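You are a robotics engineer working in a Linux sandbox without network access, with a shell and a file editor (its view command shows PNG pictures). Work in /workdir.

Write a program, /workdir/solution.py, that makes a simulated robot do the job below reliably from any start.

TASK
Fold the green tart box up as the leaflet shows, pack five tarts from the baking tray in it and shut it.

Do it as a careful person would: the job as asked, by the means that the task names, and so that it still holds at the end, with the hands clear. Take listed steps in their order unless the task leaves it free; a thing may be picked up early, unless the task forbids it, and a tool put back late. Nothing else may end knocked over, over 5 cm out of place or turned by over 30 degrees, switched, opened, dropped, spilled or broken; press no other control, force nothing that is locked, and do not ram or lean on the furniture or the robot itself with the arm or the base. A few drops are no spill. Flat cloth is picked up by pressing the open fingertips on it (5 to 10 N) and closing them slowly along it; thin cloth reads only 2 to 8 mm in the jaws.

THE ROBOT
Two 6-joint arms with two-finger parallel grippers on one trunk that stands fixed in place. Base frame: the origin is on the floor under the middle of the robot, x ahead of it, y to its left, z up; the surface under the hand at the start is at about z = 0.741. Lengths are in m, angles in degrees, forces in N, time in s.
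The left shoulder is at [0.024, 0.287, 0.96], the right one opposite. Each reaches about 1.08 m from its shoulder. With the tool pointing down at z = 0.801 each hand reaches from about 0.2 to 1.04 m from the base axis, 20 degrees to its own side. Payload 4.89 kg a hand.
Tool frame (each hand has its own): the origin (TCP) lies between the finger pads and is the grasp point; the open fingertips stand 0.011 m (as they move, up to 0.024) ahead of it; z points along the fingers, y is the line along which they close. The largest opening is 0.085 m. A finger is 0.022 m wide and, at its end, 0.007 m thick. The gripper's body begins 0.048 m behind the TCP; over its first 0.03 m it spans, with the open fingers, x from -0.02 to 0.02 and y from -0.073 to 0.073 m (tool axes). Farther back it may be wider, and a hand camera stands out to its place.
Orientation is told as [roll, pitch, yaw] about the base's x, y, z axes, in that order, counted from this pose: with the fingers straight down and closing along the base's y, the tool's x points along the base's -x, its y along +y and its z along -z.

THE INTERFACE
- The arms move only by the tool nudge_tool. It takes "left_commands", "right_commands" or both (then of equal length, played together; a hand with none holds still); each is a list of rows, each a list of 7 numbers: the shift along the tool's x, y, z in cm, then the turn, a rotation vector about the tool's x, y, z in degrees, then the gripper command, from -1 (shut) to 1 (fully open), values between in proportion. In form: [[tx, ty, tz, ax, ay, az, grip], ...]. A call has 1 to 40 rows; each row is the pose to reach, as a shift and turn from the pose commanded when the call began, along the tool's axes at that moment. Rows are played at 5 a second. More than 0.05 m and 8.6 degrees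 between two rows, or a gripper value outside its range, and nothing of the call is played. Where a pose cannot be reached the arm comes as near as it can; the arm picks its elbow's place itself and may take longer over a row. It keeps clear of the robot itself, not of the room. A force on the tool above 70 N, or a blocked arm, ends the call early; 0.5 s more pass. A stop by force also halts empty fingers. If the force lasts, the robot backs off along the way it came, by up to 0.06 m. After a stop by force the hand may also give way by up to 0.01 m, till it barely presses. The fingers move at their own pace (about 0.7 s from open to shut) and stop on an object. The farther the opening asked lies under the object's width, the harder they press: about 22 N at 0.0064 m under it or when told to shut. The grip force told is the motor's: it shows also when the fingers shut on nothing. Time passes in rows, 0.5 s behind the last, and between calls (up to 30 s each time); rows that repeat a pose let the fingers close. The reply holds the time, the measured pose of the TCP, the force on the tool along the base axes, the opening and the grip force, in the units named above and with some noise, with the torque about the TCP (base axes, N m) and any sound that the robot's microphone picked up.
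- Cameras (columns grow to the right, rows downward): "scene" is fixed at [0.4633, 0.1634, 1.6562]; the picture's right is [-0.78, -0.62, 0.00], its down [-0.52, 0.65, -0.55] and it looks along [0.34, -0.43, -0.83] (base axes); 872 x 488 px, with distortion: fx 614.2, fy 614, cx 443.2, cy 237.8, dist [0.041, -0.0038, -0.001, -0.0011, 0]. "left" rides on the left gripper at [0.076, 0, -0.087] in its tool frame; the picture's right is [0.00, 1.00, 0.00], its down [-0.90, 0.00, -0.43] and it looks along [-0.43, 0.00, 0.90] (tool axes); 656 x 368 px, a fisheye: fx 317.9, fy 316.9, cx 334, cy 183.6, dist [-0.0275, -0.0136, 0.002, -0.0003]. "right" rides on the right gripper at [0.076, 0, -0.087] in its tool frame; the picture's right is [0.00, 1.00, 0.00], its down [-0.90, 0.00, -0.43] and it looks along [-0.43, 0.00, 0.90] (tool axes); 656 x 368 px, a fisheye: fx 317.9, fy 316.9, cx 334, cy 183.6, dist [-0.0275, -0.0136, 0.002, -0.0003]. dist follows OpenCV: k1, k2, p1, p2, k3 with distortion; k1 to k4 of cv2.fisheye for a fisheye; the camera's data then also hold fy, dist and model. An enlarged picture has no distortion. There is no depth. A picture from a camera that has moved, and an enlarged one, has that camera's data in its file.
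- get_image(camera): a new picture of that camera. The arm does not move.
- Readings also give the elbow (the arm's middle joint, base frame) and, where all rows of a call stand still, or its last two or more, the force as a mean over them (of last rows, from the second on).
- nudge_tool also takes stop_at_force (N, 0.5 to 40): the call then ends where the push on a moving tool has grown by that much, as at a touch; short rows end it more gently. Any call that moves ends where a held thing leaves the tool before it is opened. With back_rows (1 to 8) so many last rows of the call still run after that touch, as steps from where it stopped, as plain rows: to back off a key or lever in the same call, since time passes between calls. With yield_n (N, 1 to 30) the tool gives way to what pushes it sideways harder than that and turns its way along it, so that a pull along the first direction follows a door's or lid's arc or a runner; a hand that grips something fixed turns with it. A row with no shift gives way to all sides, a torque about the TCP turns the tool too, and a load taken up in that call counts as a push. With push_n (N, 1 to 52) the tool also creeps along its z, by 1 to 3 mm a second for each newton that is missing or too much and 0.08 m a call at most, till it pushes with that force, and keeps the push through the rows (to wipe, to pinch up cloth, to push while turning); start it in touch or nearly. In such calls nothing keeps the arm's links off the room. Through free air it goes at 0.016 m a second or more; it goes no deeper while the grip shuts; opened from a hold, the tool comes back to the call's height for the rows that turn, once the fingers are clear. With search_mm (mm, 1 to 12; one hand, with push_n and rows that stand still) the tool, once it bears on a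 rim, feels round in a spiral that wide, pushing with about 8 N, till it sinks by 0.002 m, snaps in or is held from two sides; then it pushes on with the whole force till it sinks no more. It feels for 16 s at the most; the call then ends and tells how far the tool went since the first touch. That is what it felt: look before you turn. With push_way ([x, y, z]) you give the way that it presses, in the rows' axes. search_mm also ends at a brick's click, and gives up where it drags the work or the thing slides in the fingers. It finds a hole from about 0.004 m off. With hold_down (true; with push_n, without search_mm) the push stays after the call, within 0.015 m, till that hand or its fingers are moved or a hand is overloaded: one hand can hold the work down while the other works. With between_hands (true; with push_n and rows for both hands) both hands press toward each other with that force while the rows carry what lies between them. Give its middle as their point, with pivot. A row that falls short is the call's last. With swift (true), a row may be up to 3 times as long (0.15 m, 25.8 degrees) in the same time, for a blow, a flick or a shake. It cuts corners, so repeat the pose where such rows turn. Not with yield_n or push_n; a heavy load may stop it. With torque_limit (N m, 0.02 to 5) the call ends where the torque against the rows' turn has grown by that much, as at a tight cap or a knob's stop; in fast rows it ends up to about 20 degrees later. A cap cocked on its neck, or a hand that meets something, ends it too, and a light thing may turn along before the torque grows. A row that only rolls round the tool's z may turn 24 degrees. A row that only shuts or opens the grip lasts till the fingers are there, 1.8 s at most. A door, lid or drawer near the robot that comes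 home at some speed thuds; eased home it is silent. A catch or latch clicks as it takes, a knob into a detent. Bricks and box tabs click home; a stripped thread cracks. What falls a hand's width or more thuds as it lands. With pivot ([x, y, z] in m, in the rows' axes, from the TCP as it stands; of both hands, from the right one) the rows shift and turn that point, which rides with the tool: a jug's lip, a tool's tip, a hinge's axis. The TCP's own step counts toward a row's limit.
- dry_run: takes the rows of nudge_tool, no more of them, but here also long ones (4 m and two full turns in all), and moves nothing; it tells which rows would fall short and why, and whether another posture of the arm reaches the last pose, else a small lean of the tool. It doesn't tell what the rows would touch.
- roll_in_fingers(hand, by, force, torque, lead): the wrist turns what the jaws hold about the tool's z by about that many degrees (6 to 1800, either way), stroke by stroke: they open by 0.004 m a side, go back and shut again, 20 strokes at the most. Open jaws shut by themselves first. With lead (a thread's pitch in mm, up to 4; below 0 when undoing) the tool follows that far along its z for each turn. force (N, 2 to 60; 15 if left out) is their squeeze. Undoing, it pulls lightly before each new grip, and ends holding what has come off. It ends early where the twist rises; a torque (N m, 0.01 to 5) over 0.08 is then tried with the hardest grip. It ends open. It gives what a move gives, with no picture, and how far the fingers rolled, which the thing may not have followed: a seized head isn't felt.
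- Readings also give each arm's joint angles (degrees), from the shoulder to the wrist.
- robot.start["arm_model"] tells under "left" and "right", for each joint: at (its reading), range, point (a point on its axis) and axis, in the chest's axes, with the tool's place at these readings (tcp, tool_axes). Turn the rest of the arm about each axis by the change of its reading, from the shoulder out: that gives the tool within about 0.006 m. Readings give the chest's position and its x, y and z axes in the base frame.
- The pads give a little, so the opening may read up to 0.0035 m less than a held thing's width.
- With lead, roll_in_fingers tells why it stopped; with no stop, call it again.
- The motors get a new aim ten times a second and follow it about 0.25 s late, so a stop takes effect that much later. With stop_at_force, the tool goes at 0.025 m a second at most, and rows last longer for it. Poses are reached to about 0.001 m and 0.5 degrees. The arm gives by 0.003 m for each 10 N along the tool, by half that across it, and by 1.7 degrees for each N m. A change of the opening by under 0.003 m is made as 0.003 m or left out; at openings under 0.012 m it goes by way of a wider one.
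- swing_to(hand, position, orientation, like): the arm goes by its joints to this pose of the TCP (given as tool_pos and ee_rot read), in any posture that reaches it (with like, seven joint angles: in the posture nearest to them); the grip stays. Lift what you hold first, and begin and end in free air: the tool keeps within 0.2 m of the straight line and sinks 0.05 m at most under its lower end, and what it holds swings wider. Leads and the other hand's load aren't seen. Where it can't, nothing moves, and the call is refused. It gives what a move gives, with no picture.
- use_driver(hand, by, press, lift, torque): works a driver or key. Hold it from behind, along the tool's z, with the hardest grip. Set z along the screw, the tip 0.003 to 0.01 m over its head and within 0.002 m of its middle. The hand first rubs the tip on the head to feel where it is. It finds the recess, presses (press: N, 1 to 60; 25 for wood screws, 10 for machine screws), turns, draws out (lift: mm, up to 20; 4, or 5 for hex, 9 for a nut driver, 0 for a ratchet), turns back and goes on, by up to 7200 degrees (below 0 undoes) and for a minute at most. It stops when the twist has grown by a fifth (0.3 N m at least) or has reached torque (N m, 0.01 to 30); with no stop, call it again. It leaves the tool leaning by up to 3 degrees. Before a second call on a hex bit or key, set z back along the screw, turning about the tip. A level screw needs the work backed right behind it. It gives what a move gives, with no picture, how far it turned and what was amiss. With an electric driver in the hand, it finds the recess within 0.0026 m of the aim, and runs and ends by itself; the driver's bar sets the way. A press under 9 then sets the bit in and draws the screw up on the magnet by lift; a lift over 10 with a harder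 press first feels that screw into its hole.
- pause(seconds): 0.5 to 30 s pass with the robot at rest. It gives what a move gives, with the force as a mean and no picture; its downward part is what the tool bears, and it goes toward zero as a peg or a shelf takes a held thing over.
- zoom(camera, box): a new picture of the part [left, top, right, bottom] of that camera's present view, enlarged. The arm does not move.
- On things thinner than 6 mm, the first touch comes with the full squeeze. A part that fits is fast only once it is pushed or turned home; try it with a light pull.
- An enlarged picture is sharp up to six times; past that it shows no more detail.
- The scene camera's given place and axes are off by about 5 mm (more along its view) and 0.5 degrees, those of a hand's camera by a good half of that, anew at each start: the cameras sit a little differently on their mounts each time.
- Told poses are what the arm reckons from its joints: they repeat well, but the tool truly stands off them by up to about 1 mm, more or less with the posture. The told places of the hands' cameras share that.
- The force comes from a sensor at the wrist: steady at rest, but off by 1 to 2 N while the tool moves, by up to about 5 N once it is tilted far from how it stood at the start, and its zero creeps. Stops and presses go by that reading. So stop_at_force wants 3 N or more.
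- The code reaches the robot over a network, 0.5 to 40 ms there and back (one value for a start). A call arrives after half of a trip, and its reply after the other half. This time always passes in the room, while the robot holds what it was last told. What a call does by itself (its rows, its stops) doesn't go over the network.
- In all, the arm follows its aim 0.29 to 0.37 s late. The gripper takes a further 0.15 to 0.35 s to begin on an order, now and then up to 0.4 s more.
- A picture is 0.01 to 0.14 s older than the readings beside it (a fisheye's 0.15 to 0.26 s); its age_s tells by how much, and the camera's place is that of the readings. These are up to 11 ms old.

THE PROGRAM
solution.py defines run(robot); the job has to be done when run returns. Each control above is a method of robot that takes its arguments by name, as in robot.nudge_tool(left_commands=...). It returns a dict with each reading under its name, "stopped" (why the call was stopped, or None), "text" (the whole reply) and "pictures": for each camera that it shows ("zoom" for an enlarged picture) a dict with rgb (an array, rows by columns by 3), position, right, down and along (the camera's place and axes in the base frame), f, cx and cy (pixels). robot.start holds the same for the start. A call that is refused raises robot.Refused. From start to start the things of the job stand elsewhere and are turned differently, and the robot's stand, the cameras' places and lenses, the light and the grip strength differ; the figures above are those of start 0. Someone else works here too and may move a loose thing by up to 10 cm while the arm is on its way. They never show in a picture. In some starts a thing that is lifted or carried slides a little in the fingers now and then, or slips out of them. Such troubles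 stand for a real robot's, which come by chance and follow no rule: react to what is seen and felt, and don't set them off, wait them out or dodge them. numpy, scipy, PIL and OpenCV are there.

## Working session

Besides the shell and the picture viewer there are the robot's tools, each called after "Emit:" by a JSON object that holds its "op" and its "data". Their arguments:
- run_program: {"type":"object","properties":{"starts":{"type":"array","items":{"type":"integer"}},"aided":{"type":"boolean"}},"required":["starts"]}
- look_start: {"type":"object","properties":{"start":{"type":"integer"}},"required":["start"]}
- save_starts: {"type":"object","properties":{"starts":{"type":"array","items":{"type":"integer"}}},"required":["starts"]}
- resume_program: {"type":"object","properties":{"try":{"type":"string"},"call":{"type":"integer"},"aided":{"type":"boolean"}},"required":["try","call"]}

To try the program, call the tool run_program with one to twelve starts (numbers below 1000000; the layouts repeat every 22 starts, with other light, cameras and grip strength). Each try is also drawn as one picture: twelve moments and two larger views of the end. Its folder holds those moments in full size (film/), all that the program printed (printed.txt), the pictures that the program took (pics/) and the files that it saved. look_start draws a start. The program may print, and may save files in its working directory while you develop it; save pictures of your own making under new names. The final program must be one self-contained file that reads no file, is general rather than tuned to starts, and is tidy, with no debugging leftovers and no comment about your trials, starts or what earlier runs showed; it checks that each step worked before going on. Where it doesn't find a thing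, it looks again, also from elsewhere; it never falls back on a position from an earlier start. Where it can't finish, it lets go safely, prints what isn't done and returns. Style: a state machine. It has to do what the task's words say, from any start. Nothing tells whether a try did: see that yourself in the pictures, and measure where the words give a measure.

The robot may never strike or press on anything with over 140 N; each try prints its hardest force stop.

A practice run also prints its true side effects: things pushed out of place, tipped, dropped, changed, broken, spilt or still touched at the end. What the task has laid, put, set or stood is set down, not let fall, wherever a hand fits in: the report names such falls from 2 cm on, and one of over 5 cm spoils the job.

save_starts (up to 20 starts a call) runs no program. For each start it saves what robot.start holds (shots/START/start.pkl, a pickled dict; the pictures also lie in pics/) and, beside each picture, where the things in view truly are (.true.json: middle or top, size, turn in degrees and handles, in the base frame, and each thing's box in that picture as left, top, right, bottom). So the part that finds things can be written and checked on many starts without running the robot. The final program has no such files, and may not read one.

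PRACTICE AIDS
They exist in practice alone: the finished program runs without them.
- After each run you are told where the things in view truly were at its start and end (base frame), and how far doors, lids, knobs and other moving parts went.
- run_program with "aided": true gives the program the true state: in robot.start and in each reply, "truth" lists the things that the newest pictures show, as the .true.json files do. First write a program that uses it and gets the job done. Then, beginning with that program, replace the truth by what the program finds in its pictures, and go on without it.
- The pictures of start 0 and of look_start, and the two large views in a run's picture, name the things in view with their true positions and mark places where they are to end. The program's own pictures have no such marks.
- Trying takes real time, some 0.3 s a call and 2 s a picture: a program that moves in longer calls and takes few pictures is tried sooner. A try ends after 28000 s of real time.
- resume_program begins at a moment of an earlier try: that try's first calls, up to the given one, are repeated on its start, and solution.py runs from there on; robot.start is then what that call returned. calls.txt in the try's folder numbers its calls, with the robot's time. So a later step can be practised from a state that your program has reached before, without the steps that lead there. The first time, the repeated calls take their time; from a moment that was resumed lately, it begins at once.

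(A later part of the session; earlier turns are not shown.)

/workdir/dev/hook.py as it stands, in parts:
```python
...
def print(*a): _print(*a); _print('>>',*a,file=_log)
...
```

```bash
cd /workdir && cat src/5_steps.py
```

```text
SLOTS = ((-34, 47), (34, 47), (0, 3), (-34, -41), (34, -41))    # for the tarts, in packing order
TART_GRIP = 46.3                 # the opening that holds a tart with 1 to 2 N
TART_LEAN, TART_TIP = 28, 15.5   # the fingers' lean, and their tips' height, at a tart
LOCKED = ('near side', 'far side', 'near front ear', 'far front ear', 'front wall', 'wall top',
          'inner wall')
DEEP, SHALLOW = 156.0, 182.0     # from the lid's hinge to fingertips that hold lid or flap


class Job(Bench):
    """The state machine. Each state ends with the hands parked and a look at its result."""

    # The states in their order, each with the panels that it may leave at any angle if it fails.
    STATES = {
        'survey': [],
        'raise_sides': ['near side', 'far side'],
        'fold_back_ears': ['near back ear', 'far back ear'],
        'fold_front_ears': ['near front ear', 'far front ear'],
        'raise_front_wall': ['front wall'],
        'lock_front_wall': ['front wall'],
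        'raise_back_wall': ['back wall', 'lid'],
        'fold_wings': ['back wall', 'near wing', 'far wing'],
        'fold_flap': ['back wall', 'flap'],
        'pack_tarts': [],
        'shut_lid': ['back wall', 'lid', 'flap'],
    }
    TRIES = 4

    def __init__(self, robot):
        super().__init__(robot)
        self.to_do = list(self.STATES)
        self.setbacks = Counter()
        self.tried = []

    def run(self):
        shaken = False
        while self.to_do and self.setbacks[self.to_do[0]] < self.TRIES:
            state = self.to_do[0]
            try:
                if shaken:
                    self.recover(state)
                self.enter(state)
                self.to_do.pop(0)
                shaken = False
            except (Setback, self.robot.Refused) as trouble:
                print(f'{state}: {trouble}')
                self.setbacks[state] += 1
                shaken = True
        if self.to_do:
            self.let_go()
            print('Not done:', ', '.join(self.to_do).replace('_', ' '))
        else:
            print('Done: the box is folded, holds five tarts and is shut.')

    def enter(self, state):
        getattr(self, state)()

    def recover(self, state):
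        self.let_go()
        if self.edge:
            self.review(self.STATES[state])

    # -- finding things

    def survey(self):
        """Find the blank and the table, and learn how the cameras sit on their mounts."""
        hands, spread = self.hands, {'x': 30, 'y': 30, 'yaw': 10}
        views = [self.view(camera) for camera in (LEFT, RIGHT, SCENE)]
        box = search(Box({'x': 780, 'y': -150, 'z': 741, 'yaw': 180}), views, (200, 400), 90, 20)
        middle = box.world((0, 80, 0))[1]
        views = []
        for camera in (-Y, Y):
            hands.travel(**{hand: [Pose(np.array([x, middle + y, 1020]), tool(-Z, way), OPEN)
                                   for way in (-X, camera)]
                            for hand, x, y in ((LEFT, 680, 370), (RIGHT, 700, -30))})
            views += [self.view(LEFT), self.view(RIGHT)]
        views.append(self.view(SCENE))
        box = search(box, views, (140, 140), 45, 10)
        box = fit(box, views, {**spread, 'z': 10}, (16, 10, 6, 4, 3), calibrate=True)
        if min(agreement(box, views[:2]), agreement(box, views[2:])) < 0.7:
            raise Setback('the blank is not seen')
        hands.travel(right=[box.pose((0, 40, 230), UPRIGHT)])
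        views.append(self.view(RIGHT))
        hands.travel(right=[box.pose((0, 40, 25), UPRIGHT)])
        if not hands.touch(RIGHT, box.pose((0, 40, -12), UPRIGHT)):
            raise Setback('the blank is not felt')
        box = box.having({'z': hands.tip(RIGHT)[2] - CARD})
        hands.withdraw(RIGHT, 30)
        box = fit(box, views, spread, (6, 4, 3, 3), calibrate=True)
        edge = find_table_edge(views[:4], box)
        self.tray = find_tray(views[:4], edge, box)
        if not self.tray:
            raise Setback('the tray is not seen')
        self.box, self.edge = box, edge
        self.review()

    # -- leaflet step 2: the sides

    def raise_sides(self):
        for name, sx in SIDES.items():
            if self.box[f'{name} side'] < 70:
                self.square_up()
                self.hold(LEFT, -30 * sx, -40, FROM_FRONT, 50, 35)
                self.raise_side(f'{name} side', sx)
                self.hands.withdraw(LEFT, 70)
                self.expect({f'{name} side': 88, f'{name} front ear': -30, f'{name} back ear': -30})
                self.review([f'{name} side'])
                self.require(f'{name} side', 70, 105)

    def raise_side(self, name, sx):
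        """Fold a side well past upright, so that it springs back to upright.

        The near side juts out over the table's edge, where a leaning finger gets under it.
        """
        box, hands = self.box, self.hands
        crease = Crease(box, (sx * HALF_X, -10, CARD / 2), sx * X, Z, WALL, 70)
        lean, lowest = (35, -np.inf) if sx > 0 else (0, self.pry_up(crease))

        def under(angle, radius):
            axes = leaning(np.interp(angle, (0, 70), (lean, 0)), -crease.outward, Y)
            point = np.maximum(crease.back(angle, radius), (-np.inf, -np.inf, lowest + 14))
            return box.pose(point, axes, contact=(0, -sx * FINGER, -14))

        if lean:
            hands.travel(right=[shifted(under(0, WALL + 20), 90 * Z), under(0, WALL + 20)])
        hands.move(RIGHT, [under(angle, np.interp(angle, (15, 60), (WALL - 4, WALL - 1)))
                           for angle in range(0, 91, 5)], step=8)
        fold = [crease.push(angle, 37, ACROSS) for angle in range(66, 163, 6)]
        hands.move(RIGHT, fold[4:] + fold[-1:] * 27)
        hands.move(RIGHT, fold[::-2] + [shifted(fold[0], 80 * Z)])

    def pry_up(self, crease):
        """Lift the edge of a side off the table by a fingertip's friction, till it stays ajar.

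        Returns the height at which the fingertip just clears the table.
        """
        box, hands = self.box, self.hands
        corner = (0, -crease.outward[0] * PAD, 0)

        def at(out, height):
            return box.pose(crease.spot * (1, 1, 0) + out * crease.outward + height * Z,
                            ACROSS, contact=corner)

        for depth in (0, 0.8, -0.6, 0.4):
            hands.travel(right=[at(WALL + 5, 80), at(WALL + 5, 80), at(WALL + 5, 6)])
            hands.touch(RIGHT, at(WALL + 5, -4), 3, 1)
            table = min(box.local(hands.tip(RIGHT))[2], 0.8) - depth
            hands.move(RIGHT, [at(WALL + 4, table + 0.3)] * 2)
            hands.touch(RIGHT, at(WALL - 9, table), 4, 1)
            felt = (box.local(hands.tip(RIGHT, corner)) - crease.spot) @ crease.outward - WALL
            felt = np.clip(felt, -2.5, 1)

            def on_edge(angle, overlap):
                point = crease.back(angle, WALL - overlap) - crease.spot
                return at(point @ crease.outward + felt, point[2] + table + 1)

            hands.move(RIGHT, [on_edge(-1, 3.5), on_edge(-1, 4.5)]
                       + [on_edge(angle, min(6.5, 4.5 + angle / 5)) for angle in range(3, 46, 5)])
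            if np.linalg.norm(hands.force(RIGHT)) > 4:
                hands.move(RIGHT, [on_edge(*stage) for stage in
                                   ((30, 5), (22, 1), (18, -5), (15, -12), (2, -12))], step=8)
                return table + 0.7
        raise Setback('the fingertip slips off the edge of the side')

    # -- leaflet step 3: the ears

    def fold_back_ears(self):
        self.square_up()
        self.hold(LEFT, 0, -60, FROM_FRONT, 50, 20)
        self.fold_ears('back', 1, RIGHT, ACROSS, LEFT)

    def fold_front_ears(self):
        self.square_up()
        self.hold(RIGHT, 0, 45, FROM_BACK, 0, 20)
        self.fold_ears('front', -1, LEFT, leaning(28, Y - X, X - Y), RIGHT)

    def fold_ears(self, end, sy, hand, axes, holder):
        names = {side: f'{side} {end} ear' for side in ('far', 'near')}
        for side, name in names.items():
            if self.box[name] < 60:
                self.fold_ear(side, sy, hand, axes)
                self.expect({name: 80})
        self.hands.withdraw(holder, 70)
        self.review(names.values())
        for name in names.values():
            self.require(name, 60, 125)

    def fold_ear(self, side, sy, hand, axes):
        sx, angle = SIDES[side], self.box[f'{side} side']
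        wall = Crease(self.box, (sx * HALF_X, sy * EAR_Y, CARD / 2), sx * X, Z, WALL, 0)
        crease = Crease(self.box, wall.spot + 24 * wall.along(angle), sy * Y,
                        wall.along(angle + 90), EAR, 25)
        fold = [crease.push(angle, 40, axes) for angle in np.linspace(-55, 155, 29)]
        self.hands.travel(**{hand: [shifted(fold[0], 80 * Z)] * 2 + [fold[0]]})
        self.hands.move(hand, fold + fold[-1:] * 4)
        self.hands.move(hand, fold[:15:-2] + [shifted(fold[16], 80 * Z)])

    # -- leaflet step 4: the front wall

    def raise_front_wall(self):
        """Tip the box up by its near side, put a finger under the wall's end and fold it up."""
        hands, axes = self.hands, leaning(40, Y, Y)
        self.square_up()
        spot, grip = self.take_side()
        wedge = [self.box.pose((45, y, z), axes, contact=(-HALF_WIDTH, 0, 0))
                 for y, z in ((-250, 120), (-250, 50), (-212, 5), (-203, 2))]
        hands.travel(left=wedge[:2])
        hands.move(RIGHT, [self.box.pose(spot + (-4, 0, 40), grip)], step=10)
        hands.move(LEFT, wedge[2:], step=12)
        hands.move(RIGHT, [self.box.pose(spot + (0, 0, 8), grip)], step=10)
        hands.set_opening(RIGHT, 50)
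        hands.withdraw(RIGHT, 70)
        hands.travel(right=[self.box.pose((0, 30, 85), FROM_BACK, 40)])
        self.expect({'front wall': 8, 'wall top': 3, 'inner wall': 3})
        self.bear_down(RIGHT, 0, 30, FROM_BACK, 40, 25)
        self.confirm()
        crease = Crease(self.box, (45, -HALF_Y, CARD / 2), -Y, Z, WALL, 70)

        def under(angle, radius):
            return self.box.pose(crease.back(angle, radius), axes, contact=(HALF_WIDTH, 0, 0))

        fold = ((22, 97), (35, 94), (50, 90), (60, 80), (70, 52), (80, 42)) + ((90, 40),) * 10
        hands.move(LEFT, [under(*stage) for stage in fold], step=8)
        hands.move(LEFT, [under(60, 60), under(30, 80), under(28, 145)], step=20)
        self.expect({'front wall': 42})
        hands.withdraw(RIGHT, 70)
        self.review(['front wall'])
        self.require('front wall', 30, 95)

    # -- leaflet steps 5 and 6: the wall top and the inner wall

    def finger_at_front(self, y, z, tilt=0.0, face=0):
        """The left hand's pose for pushing on the front wall with one side of the fingers."""
        axes = turn(Y, 20) @ leaning(tilt, Y, -Y)
        return self.box.pose((0, y, z), axes, contact=(-face * HALF_WIDTH, -PAD, 0))

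    def lock_front_wall(self):
        """Roll the wall over the ears, and press on its top till both tabs have clicked home."""
        hands, finger = self.hands, self.finger_at_front
        self.square_up()
        self.hold(RIGHT, 0, 30, FROM_BACK, 40, 36)
        if self.box['front wall'] < 80:
            self.straighten_sides()
            self.roll_front_wall()
        hands.travel(left=[finger(-EAR_Y, 130)])
        self.expect({'front wall': 89, 'wall top': 80, 'inner wall': 100})
        self.box = self.look(self.STATES['lock_front_wall'])
        self.require('front wall', 80, 100)
        hands.travel(left=[finger(-EAR_Y, 68)])
        if not hands.touch(LEFT, finger(-EAR_Y, 45), 5):
            raise Setback("the front wall's top is not felt")
        for force in (28, 42):
            hands.press(LEFT, force, [hands.aim[LEFT]] * 12)
            if hands.clicks >= 2:
                break
        hands.withdraw(LEFT, 50)
        hands.withdraw(RIGHT, 70)
        self.review(['front wall'])
        self.require('front wall', 80, 100)
        self.expect(dict.fromkeys(LOCKED, SQUARE))

    def roll_front_wall(self):
        hands, finger = self.hands, self.finger_at_front
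        hands.travel(left=[finger(-200, 125, 15, 1), finger(-200, 80, 15, 1)])
        path = [finger(y, z, 15, 1) for y, z in
                ((-185, 52), (-150, 62), (-125, 75), (-105, 85), (-95, 90))]
        top = Crease(self.box, (0, -HALF_Y, WALL + CARD / 2), Z, Y, WALL, 70)
        path += [finger(*top.back(angle, 44)[1:], 15 - angle / 6, 1) for angle in range(10, 91, 10)]
        inner = Crease(self.box, top.spot + 6.8 * Y, Y, -Z, WALL, 70)
        path += [finger(*inner.back(angle, radius)[1:], -angle / 20, -1) for angle, radius in
                 ((0, 22), (15, 28), (30, 35), (45, 42), (56, 48))]
        hands.move(LEFT, path, step=5)
        # The tabs scrape over the base, and would jam unless the wall is pushed at its very edge.
        hands.move(LEFT, [finger(y, z, -3, -1) for y, z in ((-59, 5), (-64, 4), *[(-97, 9)] * 4)],
                   step=1.5)
        hands.move(LEFT, [finger(y, z, 0, -1) for y, z in ((-68, 20), (-52, 50), (-56, 110))],
                   step=10)

    def straighten_sides(self):
        """Push both sides upright, so that the ears' tops lie under the wall top's crease."""
        axes = tool((-0.3, 0.5, -1), -Y)
        for sx in (-1, 1):
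            above, beside, against = (self.box.pose((sx * x - 3, -50, z), axes)
                                      for x, z in ((118, 115), (118, 35), (95, 35)))
            self.hands.travel(left=[above, above, beside])
            self.hands.move(LEFT, [against] * 4 + [beside, above], step=8)

    # -- leaflet steps 7 and 8: the back wall, the wings and the flap

    def lid_grip(self, wall, lid, flap=0.0, depth=DEEP, pitch=0.0):
        """The right hand's pose on the lid's end, its fingertips depth from the lid's hinge."""
        def way(angle):
            return cos(angle) * Y + sin(angle) * Z

        end = (0, HALF_Y, CARD / 2) + WALL * way(wall) + LID * way(wall + lid)
        along = way(wall + lid + flap)
        return self.pitched(pitch, end + (depth - LID) * along, tool(-along, X))

    def pitched(self, pitch, point, axes):
        """A pose on the box while that is tipped up on its front edge."""
        pivot, tip = (0, -HALF_Y - CARD / 2, 0), turn(X, pitch)
        return self.box.pose(pivot + tip @ np.subtract(point, pivot), tip @ axes)

    def take_lid(self, depth):
        """Take the lid's end, which stands in the air, between the right hand's fingers."""
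        def round_end(depth):
            angles = (self.box[name] for name in ('back wall', 'lid', 'flap'))
            return opened(self.lid_grip(*angles, depth), 60)

        self.hands.travel(right=[shifted(round_end(275), 40 * Z), round_end(265)])
        self.confirm()
        if self.hands.touch(RIGHT, round_end(depth), 8, 5):
            raise Setback("the fingers do not get round the lid's end")
        self.hands.clasp(RIGHT)

    def take_flat_lid(self):
        """Tip the box up by its front wall, so that the right hand gets round the lid's end."""
        hands, axes = self.hands, leaning(20, -X, X)

        def wall_grip(pitch):
            return self.pitched(pitch, (0, -EAR_Y, 24), axes)

        self.hover(LEFT, (20, -EAR_Y, 100), axes, 40)
        if hands.touch(LEFT, opened(wall_grip(0), 40), 8, 5):
            raise Setback('the fingers do not get round the front wall')
        hands.clasp(LEFT, 6, 14)
        hands.travel(right=[opened(self.lid_grip(0, 0, depth=265, pitch=30), 70)])
        hands.move(LEFT, [wall_grip(pitch) for pitch in range(0, 31, 3)])
        if hands.touch(RIGHT, opened(self.lid_grip(0, 0, pitch=30), 70), 8, 5):
            raise Setback("the fingers do not get round the lid's end")
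        hands.clasp(RIGHT)
        lowered = range(0, 31, 3)
        hands.play({LEFT: [wall_grip(30 - angle) for angle in lowered],
                    RIGHT: [self.lid_grip(0.3 * angle, 0.8 * angle, pitch=30 - angle)
                            for angle in lowered]})
        self.expect({'back wall': 10, 'lid': 23})
        hands.set_opening(LEFT, 40)
        hands.withdraw(LEFT, 80)

    def leave_lid(self):
        self.hands.set_opening(RIGHT, 60)
        self.hands.withdraw(RIGHT, 90, -self.hands.aim[RIGHT].axes[:, 2])
        self.expect({'back wall': 37, 'lid': 8})

    def raise_back_wall(self):
        """Swing the lid up while pulling on it, so that the back wall's crease does the folding."""
        hands = self.hands
        self.square_up()
        if self.box['back wall'] + self.box['lid'] < 20:
            self.take_flat_lid()
        else:
            self.take_lid(DEEP)
        hands.travel(left=[self.box.pose((0, 50, 100), leaning(35, Y, X))])
        self.bear_down(LEFT, 0, 50, leaning(35, Y, X), 0, 30)
        for start, end, rest in ((33, 50, 4), (50, 70, 4), (70, 90, 4), (90, 105, 20)):
            swing = [self.lid_grip(angle - 20, 20) for angle in np.linspace(start, end, 8)]
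            hands.move(RIGHT, swing + swing[-1:] * rest,
                       push_n=10, push_way=[0, 0, -1], hold_down=True)
        hands.move(RIGHT, [self.lid_grip(80, 18), self.lid_grip(68, 14)])
        hands.sync(RIGHT)
        hands.move(RIGHT, [self.lid_grip(wall, 10) for wall in (60, 50, 40, 36)])
        hands.withdraw(LEFT, 120, unit(Z - 0.5 * Y))
        self.leave_lid()
        self.review(['back wall'])
        self.require('back wall', 20, 80)

    def fold_wings(self):
        """With the lid held upright, turn each wing toward the left hand, which folds it."""
        self.square_up()
        self.take_lid(DEEP)
        hands, home, lid_y = self.hands, self.box, HALF_Y + WALL * cos(70)
        raising = ((36, 10), (45, 13), (57, 16), (70, 20))
        turning = ((0, 0, 0), (-30, 35, 10), (-90, 20, 50), (-90, -20, 78))

        def swing(places):
            for x, y, yaw in places:
                self.box = self.box.placed(home.beside(x, lid_y + y, yaw).beside(y=-lid_y))
                hands.move(RIGHT, [self.lid_grip(70, 20)], step=20, swing=5)

        hands.move(RIGHT, [self.lid_grip(*stage) for stage in raising[1:]], step=20)
        if self.box['near wing'] < 86:
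            self.fold_wing('near', self.box.beside(y=lid_y))
        if self.box['far wing'] < 86:
            swing(turning[1:])
            self.fold_wing('far', self.box.beside(y=lid_y))
            hands.travel(left=[home.pose((60, -260, 260), UPRIGHT)])
            swing(turning[-2::-1])
        hands.move(RIGHT, [self.lid_grip(*stage) for stage in raising[::-1]], step=20)
        self.leave_lid()
        self.review(self.STATES['fold_wings'])
        for side in SIDES:
            self.require(f'{side} wing', 86, 115)

    def fold_wing(self, side, lid):
        """Bend a wing square between the fingers, which spares the right hand's grip the twist
        of a fresh crease. Then push it on, nearly flat, so that it springs back to square."""
        hands, sx, angle = self.hands, SIDES[side], self.box[f'{side} wing']
        crease = Crease(lid, (sx * LID_HALF, 0, 166), sx * X, -Y, WING, 70)

        def axes(heading):
            return tool(-crease.along(heading) - 0.6 * Z, -Z)

        def pinch(angle, opening=0.0):
            return lid.pose(crease.spot + 11 * crease.along(angle) - 16 * Z, axes(angle), opening)

        def push(angle):
            return crease.push(angle, 30, axes(np.interp(angle, (0, 160), (20, 55))))

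        if angle < 35:
            hands.travel(left=[backed(pinch(20, 76), 90)] * 2 + [pinch(20, 76)])
            hands.clasp(LEFT, 1, 12)
            hands.move(LEFT, [pinch(angle) for angle in (*range(26, 93, 6), *[92] * 6, 76, 60, 45)])
            hands.set_opening(LEFT, 40)
            hands.withdraw(LEFT, 70, -hands.aim[LEFT].axes[:, 2])
        hands.travel(left=[backed(push(10), 70)] * 4 + [push(10)])
        hands.move(LEFT, [push(angle) for angle in np.linspace(20, 90, 9)])
        hands.move(LEFT, [push(angle) for angle in np.linspace(98, 174, 12)] + [push(174)] * 26)
        hands.move(LEFT, [push(angle) for angle in np.linspace(174, 75, 10)] + [backed(push(75), 80)])
        hands.travel(left=[backed(push(120), 200)])
        self.expect({f'{side} wing': 94})

    def fold_flap(self):
        """Take the flap alone and bend it. It is left short of square: its spring against the
        inner wall is what keeps the lid shut."""
        self.square_up()
        self.take_lid(SHALLOW)
        most = 115 + 10 * (self.box['flap'] > 35)
        bend = ((30, 12, 12), (15, 20, 30), (5, 25, 60), (0, 25, 90)) + ((0, 25, most),) * 3
        ease = ((0, 25, 90), (10, 20, 60), (32, 10, 56))
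        for stages in (bend, ease):
            self.hands.move(RIGHT, [self.lid_grip(*stage, SHALLOW) for stage in stages], step=20)
        self.leave_lid()
        self.expect({'flap': 58})
        self.review(self.STATES['fold_flap'])
        self.require('flap', 45, 85)

    # -- packing

    def pack_tarts(self):
        for _ in range(12):
            self.square_up()
            # In the green box nothing else can be taken for a tart.
            inside = find_tarts(self.seen[RIGHT], self.box.origin, 88, least_score=0.3)
            if sum(map(self.clears_lid, inside)) >= len(SLOTS):
                return
            strays = [tart for tart in inside if self.tries_at(tart) < 2
                      and min(self.apart(tart, slot) for slot in SLOTS) > 8]
            tart, near = (strays[0], inside) if strays else self.seek_tart()
            free = [slot for slot in SLOTS
                    if all(other is tart or self.apart(other, slot) > 46 for other in inside)]
            if not free:
                raise Setback('the box has no room for another tart')
            self.tried.append(tart)
            self.pack_tart(tart, self.stance(tart, near)[0], free[0])
            self.review()
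        raise Setback('the tarts do not stay in the fingers')

    def clears_lid(self, tart):
        """Whether a tart lies in the box, where neither wings nor flap will come down on it."""
        x, y, _ = self.box.local(tart)
        return abs(x) < 48 and -50 < y < 60

    def apart(self, tart, slot):
        return np.linalg.norm(self.box.local(tart)[:2] - slot)

    def in_box(self, tart):
        return np.all(np.abs(self.box.local(tart)[:2]) < (HALF_X, HALF_Y))

    def tries_at(self, tart):
        return sum(np.linalg.norm(tart - spot) < 10 for spot in self.tried)

    def stance(self, tart, others=()):
        """The left hand's axes for taking or leaving a tart, and the room round its fingers."""
        def room(axes):
            sideways = np.abs(Frame(tart, bearing(axes[:, 1])).local([tart, *others])[:, :2])
            gaps = np.maximum(np.abs(sideways - (37, 0)) - (PAD, HALF_WIDTH + 2), 0)
            return min(np.linalg.norm(gaps, axis=1).min() - TART_RADIUS, 3)

        if self.in_box(tart):
            # The hand leans away from the walls, or its knuckles would come down on them.
            x, y, _ = self.box.local(tart)
            lean = np.interp(y, (-56, -42), (8, TART_LEAN))
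            choices = [self.box.axes @ turn(Y, -0.235 * x) @ leaning(lean, Y, Y)]
        else:
            # The more nearly the fingers point away from the arm's mount, the farther they reach.
            outward = (tart - LEFT_MOUNT) * (1, 1, 0)
            ways = [turn(Z, -angle) @ outward for angle in (25, 12, 40, 55, 70, 85, 100)
                    if angle < 30 or np.linalg.norm(outward) < 900 + 110 * cos(angle)]
            choices = [leaning(TART_LEAN, way, way) for way in ways]
        best = max(choices, key=room)
        return best, room(best)

    def unpacked(self, view, middle, reach):
        """The tarts that a view shows outside the box, the handiest first."""
        def effort(tart):
            return (self.tries_at(tart), -min(self.stance(tart, tarts)[1], 0),
                    np.linalg.norm(tart - self.box.origin))

        tarts = [tart for tart in find_tarts(view, middle, reach)
                 if self.edge.local(tart)[0] < -15 and not self.in_box(tart)]
        return sorted(tarts, key=effort)

    def seek_tart(self):
        """Look closely at one likely spot after another. Returns a tart, and those round it."""
        spots = self.unpacked(self.seen[LEFT], self.box.world((-120, -300, 0)), 280)
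        spots += [self.tray.origin - TRAY_FLOOR * Z]
        spots += [self.box.world((x, y, 0)) for x in (-20, -180) for y in (-170, -310, -450)]
        for spot in spots:
            for _ in range(3):
                self.hands.travel(left=[backed(tip_pose(spot, self.stance(spot)[0], OPEN), 140)])
                near = self.unpacked(self.view(LEFT), spot, 150)
                if not near:
                    break
                if np.linalg.norm(near[0] - spot) < 30:
                    return near[0], near
                spot = near[0]
        raise Setback('no more tarts are seen')

    def pack_tart(self, tart, axes, slot):
        """Try to bring one tart to a slot. The look that follows shows what came of it."""
        grip = self.take_tart(tart, axes)
        if not grip:
            return
        try:
            self.hands.move(LEFT, [self.raised(grip)] * 2, step=8)
            self.confirm([RIGHT])
            spot = self.box.world((*slot, TART_TIP + CARD - TRAY_FLOOR + 1.5 * (slot[0] != 0)))
            place = tip_pose(spot, self.stance(spot)[0], TART_GRIP)
            run_in = slot[1] - max(self.box.local(tart)[1], -155)
            for goal in (shifted(place, -run_in * self.box.axes[:, 1]), place):
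                if not self.has_tart():
                    return
                self.carry_tart(goal)
        except Setback:
            self.carry_tart(grip)
            self.set_down(grip)
            raise
        if self.has_tart():
            self.set_down(place)

    def take_tart(self, tart, axes):
        """Close the fingers lightly on a tart. Returns their pose, or None if they got no room."""
        def over(spot, height, opening=61):
            return tip_pose(spot + height * Z, axes, opening)

        hands = self.hands
        height = TART_TIP - HALF_WIDTH * (sin(TART_LEAN) - axes[2, 0])
        hands.travel(left=[over(tart, 80)])
        blocked = hands.touch(LEFT, over(tart, 48), 4, 5)
        still = find_tarts(self.view(LEFT), tart, 12)
        if blocked or not still or hands.touch(LEFT, over(still[0], height), 4, 3):
            hands.withdraw(LEFT, 60)
            return None
        # The fingers overshoot a long stroke, and need some seconds to settle on soft food.
        for opening, rows in ((TART_GRIP + 5, 5), (TART_GRIP, 18)):
            hands.move(LEFT, [over(still[0], height, opening)] * rows)
        return over(still[0], height, TART_GRIP)

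    def raised(self, pose):
        """A pose raised just enough to carry a tart over the others, or over a wall."""
        x, y, _ = self.box.local(backed(pose, -tip_length(pose.opening)).at)
        past_wall = max(abs(x) - HALF_X, abs(y - CARD) - HALF_Y)
        return shifted(pose, np.interp(past_wall, (-47, -38, 45, 67), (28, 58, 58, 28)) * Z)

    def carry_tart(self, goal):
        start = self.hands.aim[LEFT]
        level = between(shifted(start, (goal.at - start.at) * Z), [goal], 9, 5)
        self.hands.move(LEFT, [self.raised(pose) for pose in level], step=10)

    def has_tart(self):
        return (self.hands.squeeze(LEFT) > 0.4
                or find_tarts(self.view(LEFT), self.hands.tip(LEFT) - TART_TIP * Z, 15))

    def set_down(self, place):
        hands = self.hands
        hands.touch(LEFT, place, 4, 3)
        hands.move(LEFT, [tip_pose(hands.tip(LEFT), place.axes, 56)] * 4)
        hands.withdraw(LEFT, 60)

    # -- leaflet step 9: the lid

    def shut_lid(self):
        """Stand the back wall up, roll the finger over its top and so bring the lid down.

        The left hand keeps the box from sliding, and then tucks the flap in behind the front wall.
        """
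        hands = self.hands
        self.square_up()

        def behind(y, z, tilt, contact=(0, 0, 0)):
            return self.box.pose((0, y, z), leaning(tilt, Y, X), contact=contact)

        def rolled(tilt, back=0):
            return behind(HALF_Y + back, 53, tilt, (0, FINGER, -14))

        def front(y, z):
            return self.box.pose((0, y, z), FROM_FRONT, contact=(-HALF_WIDTH, 0, 0))

        hands.travel(right=[behind(250, 330, 0), behind(340, 200, -50)])
        self.hover(LEFT, (0, -110, 110), FROM_FRONT)
        hands.travel(left=[front(-105, 45), front(-94, 38)], right=[behind(320, 40, -50)])
        wall = Crease(self.box, (0, HALF_Y, CARD / 2), Y, Z, WALL, 70)
        lift = [behind(*wall.back(angle, 40)[1:], np.interp(angle, (15, 92), (-50, -25)), (0, PAD, 0))
                for angle in np.linspace(25, 94, 13)]
        hands.move(RIGHT, [behind(220, 50, -50), behind(140, 12, -50), lift[0]], step=15)
        hands.move(RIGHT, lift + lift[-1:] * 15)
        hands.move(RIGHT, [rolled(tilt) for tilt in range(-10, 34, 4)] + [rolled(34)] * 10)
        hands.move(LEFT, [front(-118, 38), front(-118, 110)], step=20)
        hands.move(LEFT, [front(-98, 110), front(-92, 101), front(-78, 94)] + [front(-74, 92)] * 8,
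                   step=4)
        shares = np.linspace(0, 1, 14)
        hands.play({LEFT: [front(-74 - 7 * share, 92 - 30 * share) for share in shares],
                    RIGHT: [rolled(34 + 15 * share) for share in shares]})
        hands.move(LEFT, [front(-110, 69), front(-200, 120)], step=20)
        hands.move(RIGHT, [rolled(57)] * 3, swing=1.5, stop_at_force=20)
        hands.wait(6)
        hands.move(RIGHT, [rolled(45, 0.5), rolled(30, 0.5), rolled(10, 16)], swing=3)
        hands.withdraw(RIGHT, 100)
        # A lid that is not held springs back half way; the look has to show otherwise.
        self.expect({'back wall': 45, 'lid': 45, 'flap': SQUARE})
        self.review(self.STATES['shut_lid'])
        for name in ('back wall', 'lid'):
            self.require(name, 80, 100)


def run(robot):
    Job(robot).run()
```

```bash
cd /workdir && cat dev/build.sh && cat dev/hook.py && tail -5 runs/076_start27/calls.txt
```

```text
#!/bin/bash
# usage: [EXTRA=file] [TRACE=..] dev/build.sh [STOP_STATE|-] [TRIES|0] [RUN CALL]
cd /workdir; cat src/[1-9]_*.py dev/hook.py $EXTRA > solution.py
echo "STOP='$1'; TRIES=${2:-0}" >> solution.py
if [ -n "$3" ]; then echo "RESUME=('$3',$4)" >> solution.py; else echo "RESUME=None" >> solution.py; fi
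echo "TRACE=\"$TRACE\"" >> solution.py
python3 -m py_compile solution.py


# ================= development hook (not part of the final program)
import pickle, os, sys, traceback, time as _t
np.set_printoptions(precision=1, suppress=True, linewidth=200)
_AB={'right side':'near side','left side':'far side','right front ear':'near front ear','left front ear':'far front ear','right back ear':'near back ear','left back ear':'far back ear','right lid wing':'near wing','left lid wing':'far wing','lid flap':'flap'}
_SH={'near side':'NS','far side':'FS','near front ear':'NF','far front ear':'FF','near back ear':'NB','far back ear':'FB','front wall':'FW','wall top':'WT','inner wall':'IW','back wall':'BW','lid':'LID','near wing':'NW','far wing':'FWG','flap':'FL'}
_PIV={'near side':(86.5,0),'far side':(-86.5,0),'front wall':(0,-91.5),'back wall':(0,91.5)}
_log=open('log.txt','w',buffering=1); _print=print
def print(*a): _print(*a); _print('>>',*a,file=_log)
def log(*a): _print(*a,file=_log)
class _Spy:
    def __init__(s,r,n=0): s._r=r; s.n=n; s.start=r.start; s.Refused=r.Refused; s.A={}; s.pose=None; s.job=None; s.tarts=[]; s.tilt=0; s.eat(r.start)
    def eat(s,r):
        T=r.get('truth') or []; P=[];Q=[]; b=None; ch=[]
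        for t in T:
            k=t['name'][15:]; k=_AB.get(k,k)
            if 'now' in t:
                if abs(t['now']-s.A.get(k,0))>=1.5: ch.append('%s%.0f'%(_SH[k],t['now']))
                s.A[k]=t['now']
            if k in _PIV: P.append(_PIV[k]);Q.append(t['pivot'][:2])
            if t['name']=='green tart box': b=t; P.append((0,0));Q.append(t['centre'][:2])
        tt=[t for t in T if t['name']=='tart']
        for t in tt:
            c=1000*np.array(t['centre'])
            if not any(np.linalg.norm(c-o)<2.5 for o in s.tarts):
                s.tarts.append(c)
                if s.n>18 and s.pose: ch.append('T(%.0f %.0f %.0f%s)'%(*s.pose.local(c),' t%d'%t['tilt'] if t['tilt']>2 else ''))
        if b:
            P=np.array(P,float);Q=1000*np.array(Q); yaw=b['yaw']; s.tilt=b['tilt']
            if len(P)>3:
                a=(P-P.mean(0))@[1,1j];q=(Q-Q.mean(0))@[1,1j]; yaw=np.degrees(np.angle((q*a.conj()).sum()))
            s.pose=Frame(np.r_[Q.mean(0)-turn(Z,yaw)[:2,:2]@P.mean(0),1000*b['centre'][2]-1.5],yaw%360)
        return ch
    def __getattr__(s,k):
        f=getattr(s._r,k)
        def call(**kw):
            s.n+=1; r=f(**kw); ch=s.eat(r); j=s.job
            fr=[x for x in traceback.extract_stack()[:-1] if hasattr(Job,x.name) and x.name not in('run','enter','view','firmly')]
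            o='%d %s:%d'%(s.n,fr[-1].name,fr[-1].lineno) if fr else str(s.n)
            if k=='nudge_tool' and j and j.box:
                h=Hands.__new__(Hands); h.reply=r; h.tare=j.hands.tare; B=s.pose or j.box
                for hand in (LEFT,RIGHT):
                    if hand+'_commands' not in kw and np.linalg.norm(h.force(hand))>6: o+=' %s[%.0f %.0f %.0f]'%(hand[0],*(h.force(hand)@B.axes))
                    if hand+'_commands' in kw: o+=' %s(%.1f %.1f %.1f)w%.1f/%.1f F(%.0f %.0f %.0f)'%(hand[0].upper(),*B.local(h.tip(hand))[:2],h.tip(hand)[2]-j.box['z'],h.pose(hand).opening,h.squeeze(hand),*(h.force(hand)@B.axes))
                if s.pose: o+=' d(%.0f %.0f %.0f t%d)'%(*j.box.local(B.origin)[:2],wrapped(B.yaw-j.box.yaw),s.tilt)
            if k!='get_image' or ch: log(o,*ch,(lambda t:'TOUCH' if 'as was asked' in t else 'SLIP' if 'held thing' in t else t)(r.get('stopped') or ''),r.get('heard') or '')
            return r
        return call
def _patch(cls,name):
    def deco(new):
        old=getattr(cls,name); setattr(cls,name,lambda self,*a,**k: new(old,self,*a,**k))
    return deco
@_patch(Hands,'fell_short')
def _(old,self,hand,d):
    if d>8: print('SHORT',self.robot.n,hand,'%.0f'%d)
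    log('SHORT',hand,self.pose(hand).at-self.aim[hand].at,self.reply[hand+'_joint angles'],[l for l in self.reply['text'].split('\n') if not l.startswith(('left','right','chest','clock'))]); return old(self,hand,d)
@_patch(Hands,'play')
def _(old,self,paths,**k):
    if TRACE and any(TRACE in (x.line or '') for x in traceback.extract_stack()[:-2]):
        for i in range(0,len(list(paths.values())[0]),2):
            r=old(self,{h:p[i:i+2] for h,p in paths.items()},**k)
            if r: return r
        return None
    return old(self,paths,**k)
@_patch(Bench,'look')
def _(old,self,*a,**k):
    s=self.robot; before=dict(self.box.values); b=self.box
    try: b=old(self,*a,**k); return b
    finally:
        with open('look_%03d.pkl'%s.n,'wb') as f: pickle.dump((before,b.values,self.mounts,dict(s.A),s.pose and (*s.pose.origin,s.pose.yaw),[list(v) for v in a],{q:list(v) for q,v in k.items()}),f)
        o='  LOOK %d (%.0f %.0f %.1f)'%(s.n,*b.origin[:2],b.yaw)
        if s.pose: o+=' err(%.1f %.1f %.1f|%.1f)'%(*s.pose.local(b.origin),wrapped(b.yaw-s.pose.yaw))
        o+=' ag%.2f'%agreement(b,[self.seen[c] for c in k.get('cameras',(LEFT,RIGHT))])
        log(o,*['%s%.0f'%(_SH[n],b[n])+('/%.0f'%s.A[n] if n in s.A else '') for n in _SH if 'cameras' not in k and (abs(b[n]-s.A[n])>(10 if 'ear' in n[5:] or b[n]==90 else 3) if n in s.A else b[n] not in(0,90))])
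class _Halt(BaseException): pass
def _mark(self,tag):
    d={k:v for k,v in self.__dict__.items() if k not in('robot','hands','box','edge','seen','tray')}; d['_tray']=self.tray and (self.tray.origin,self.tray.yaw)
    H=self.hands
    pickle.dump((d,self.box and self.box.values,self.edge and (self.edge.origin,self.edge.yaw),{c:v.picture for c,v in self.seen.items()},{h:tuple(p) for h,p in H.aim.items()},H.tare,{k:v for k,v in H.reply.items() if k!='pictures'},H.clicks),open('state_%03d.pkl'%self.robot.n,'wb'))
    log('=====',tag,self.robot.n,'t=%.0f'%H.reply['clock'],*['%s%.0f'%(_SH[n],v) for n,v in self.robot.A.items() if abs(v)>0.9])
@_patch(Job,'enter')
def _(old,self,state):
    _mark(self,state)
    if state==STOP: raise _Halt
    return old(self,state)
def run(robot):
    spy=_Spy(robot,RESUME[1] if RESUME else 0); t0=_t.time()
    if RESUME:
        d,box,edge,pics,aim,tare,reply,clicks=pickle.load(open('/workdir/runs/%s/state_%03d.pkl'%RESUME,'rb'))
        spy.start=reply; job=Job(spy); state={'roll_front_wall':'lock_front_wall'}.get(d['to_do'][0],d['to_do'][0]); job.__dict__.update(d); job.box=Box(box); job.edge=Frame(*edge)
        job.to_do=list(Job.STATES)[list(Job.STATES).index(state):]; job.setbacks=Counter()
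        job.seen={c:View(c,p,job.mounts[c]) for c,p in pics.items()}; job.hands.aim={h:Pose(*p) for h,p in aim.items()}; job.hands.tare=tare; job.hands.clicks=clicks
        job.tray=Frame(*d['_tray']) if d.get('_tray') else find_tray([job.seen[LEFT]],job.edge,job.box)
    else: job=Job(spy)
    spy.job=job
    if TRIES: job.TRIES=TRIES
    try: job.run()
    except _Halt: pass
    _mark(job,'end'); print('calls',spy.n,'real %.0f'%(_t.time()-t0),*['%s%.0f'%(_SH[n],v) for n,v in spy.A.items() if abs(v)>0.9])
355 839.9 s nudge_tool
356 842.1 s nudge_tool
357 846.0 s nudge_tool
358 846.0 s get_image
359 846.1 s get_image
```

```bash
cd /workdir && cat > solution.py <<'EOF'
def run(robot):
    for i in range(6):
        r = robot.pause(seconds=30)
        r = robot.get_image(camera='right')
        print([(t['name'][15:], t['now']) for t in r['truth'] if 'now' in t and ('lid' in t['name'] or 'back wall' in t['name'])])
EOF
```

```text
(no output)
```

Emit:
{"op": "resume_program", "data": {"try": "076_start27", "call": 359, "aided": true}}

```text
start 27: the program ran to its end; ended at 1030 s after 12 calls; force stops 0; side effects: none; picture: runs/077_start27/film.png
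truly, at the start (base frame, m): green tart box middle [0.722, -0.215, 0.737], turned 175.0 degrees; tart middle [0.882, 0.172, 0.75], turned 86.0 degrees; green tart box inside top [0.722, -0.217, 0.738], turned 175.0 degrees; tart middle [0.784, 0.136, 0.75], turned 36.0 degrees; tart middle [0.744, 0.232, 0.75], turned -114.0 degrees; tart middle [0.715, 0.166, 0.75], turned -64.0 degrees; tart middle [0.813, 0.202, 0.75], turned -14.0 degrees; green tart box right front ear middle [0.62, -0.088, 0.737], turned to -0.0 degrees (shut 90.0, open 0.0); green tart box right side middle [0.61, -0.205, 0.737], turned to -0.0 degrees (shut 90.0, open 0.0); baking tray middle [0.798, 0.169, 0.74], turned -114.0 degrees; green tart box front wall middle [0.732, -0.098, 0.737], turned to -0.0 degrees (shut 90.0, open 0.0); green tart box wall top middle [0.734, -0.069, 0.737], turned to -0.0 degrees (shut 90.0, open 0.0); green tart box inner wall middle [0.736, -0.041, 0.737], turned to 0.0 degrees (shut 90.0, open 0.0); green tart box right back ear middle [0.6, -0.322, 0.737], turned to 0.0 degrees (shut 90.0, open 0.0); green tart box back wall middle [0.712, -0.332, 0.737], turned to -0.0 degrees (shut 90.0, open 0.0); green tart box left front ear middle [0.843, -0.107, 0.737], turned to -0.0 degrees (shut 90.0, open 0.0)
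truly, at the end (base frame, m): green tart box middle [0.691, -0.161, 0.737], turned -178.0 degrees; green tart box inside top [0.691, -0.162, 0.738], turned -178.0 degrees; tart middle [0.66, -0.209, 0.749], turned -91.0 degrees; tart middle [0.694, -0.163, 0.749], turned -61.0 degrees; tart middle [0.726, -0.119, 0.749], turned 40.0 degrees; tart middle [0.658, -0.121, 0.749], turned -162.0 degrees; green tart box wall top middle [0.689, -0.072, 0.788], turned to 85.1 degrees (shut 90.0, open 0.0); green tart box left back ear middle [0.752, -0.247, 0.763], turned to 89.5 degrees (shut 90.0, open 0.0); green tart box back wall middle [0.693, -0.253, 0.762], turned to 87.6 degrees (shut 90.0, open 0.0); green tart box front wall middle [0.689, -0.069, 0.762], turned to 89.5 degrees (shut 90.0, open 0.0); green tart box lid middle [0.691, -0.168, 0.787], turned to 92.5 degrees (shut 90.0, open 0.0); green tart box inner wall middle [0.689, -0.076, 0.763], turned to 94.0 degrees (shut 90.0, open 0.0); green tart box left front ear middle [0.746, -0.071, 0.763], turned to 89.6 degrees (shut 90.0, open 0.0); green tart box right back ear middle [0.635, -0.251, 0.763], turned to 89.5 degrees (shut 90.0, open 0.0); green tart box right front ear middle [0.631, -0.074, 0.763], turned to 89.6 degrees (shut 90.0, open 0.0); green tart box left lid wing middle [0.771, -0.162, 0.768], turned to 96.1 degrees (shut 90.0, open 0.0)
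truly, parts that move: green tart box right front ear turns from 90 (shut) to 0 (open) degrees: -0 at the start, -55.6 to 149.5 on the way, 89.6 at the end; green tart box right side turns from 90 (shut) to 0 (open) degrees: -0 at the start, -0 to 153.9 on the way, 89.3 at the end; green tart box front wall turns from 90 (shut) to 0 (open) degrees: -0 at the start, -0 to 90.5 on the way, 89.5 at the end; green tart box wall top turns from 90 (shut) to 0 (open) degrees: -0 at the start, -0.3 to 98 on the way, 85.1 at the end; green tart box inner wall turns from 90 (shut) to 0 (open) degrees: 0 at the start, 0 to 109.2 on the way, 94 at the end; green tart box right back ear turns from 90 (shut) to 0 (open) degrees: 0 at the start, -55.5 to 150.4 on the way, 89.5 at the end; green tart box back wall turns from 90 (shut) to 0 (open) degrees: -0 at the start, -0.1 to 90.5 on the way, 87.6 at the end; green tart box left front ear turns from 90 (shut) to 0 (open) degrees: -0 at the start, -32.7 to 155.5 on the way, 89.6 at the end
[('back wall', 87.6), ('lid', 92.5), ('lid flap', 87.2)]
[('back wall', 87.6), ('lid', 92.5), ('lid flap', 87.2)]
[('back wall', 87.6), ('lid', 92.5), ('lid flap', 87.2)]
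[('back wall', 87.6), ('lid', 92.5), ('lid flap', 87.2)]
[('back wall', 87.6), ('lid', 92.5), ('lid flap', 87.2)]
[('back wall', 87.6), ('lid', 92.5), ('lid flap', 87.2)]
```

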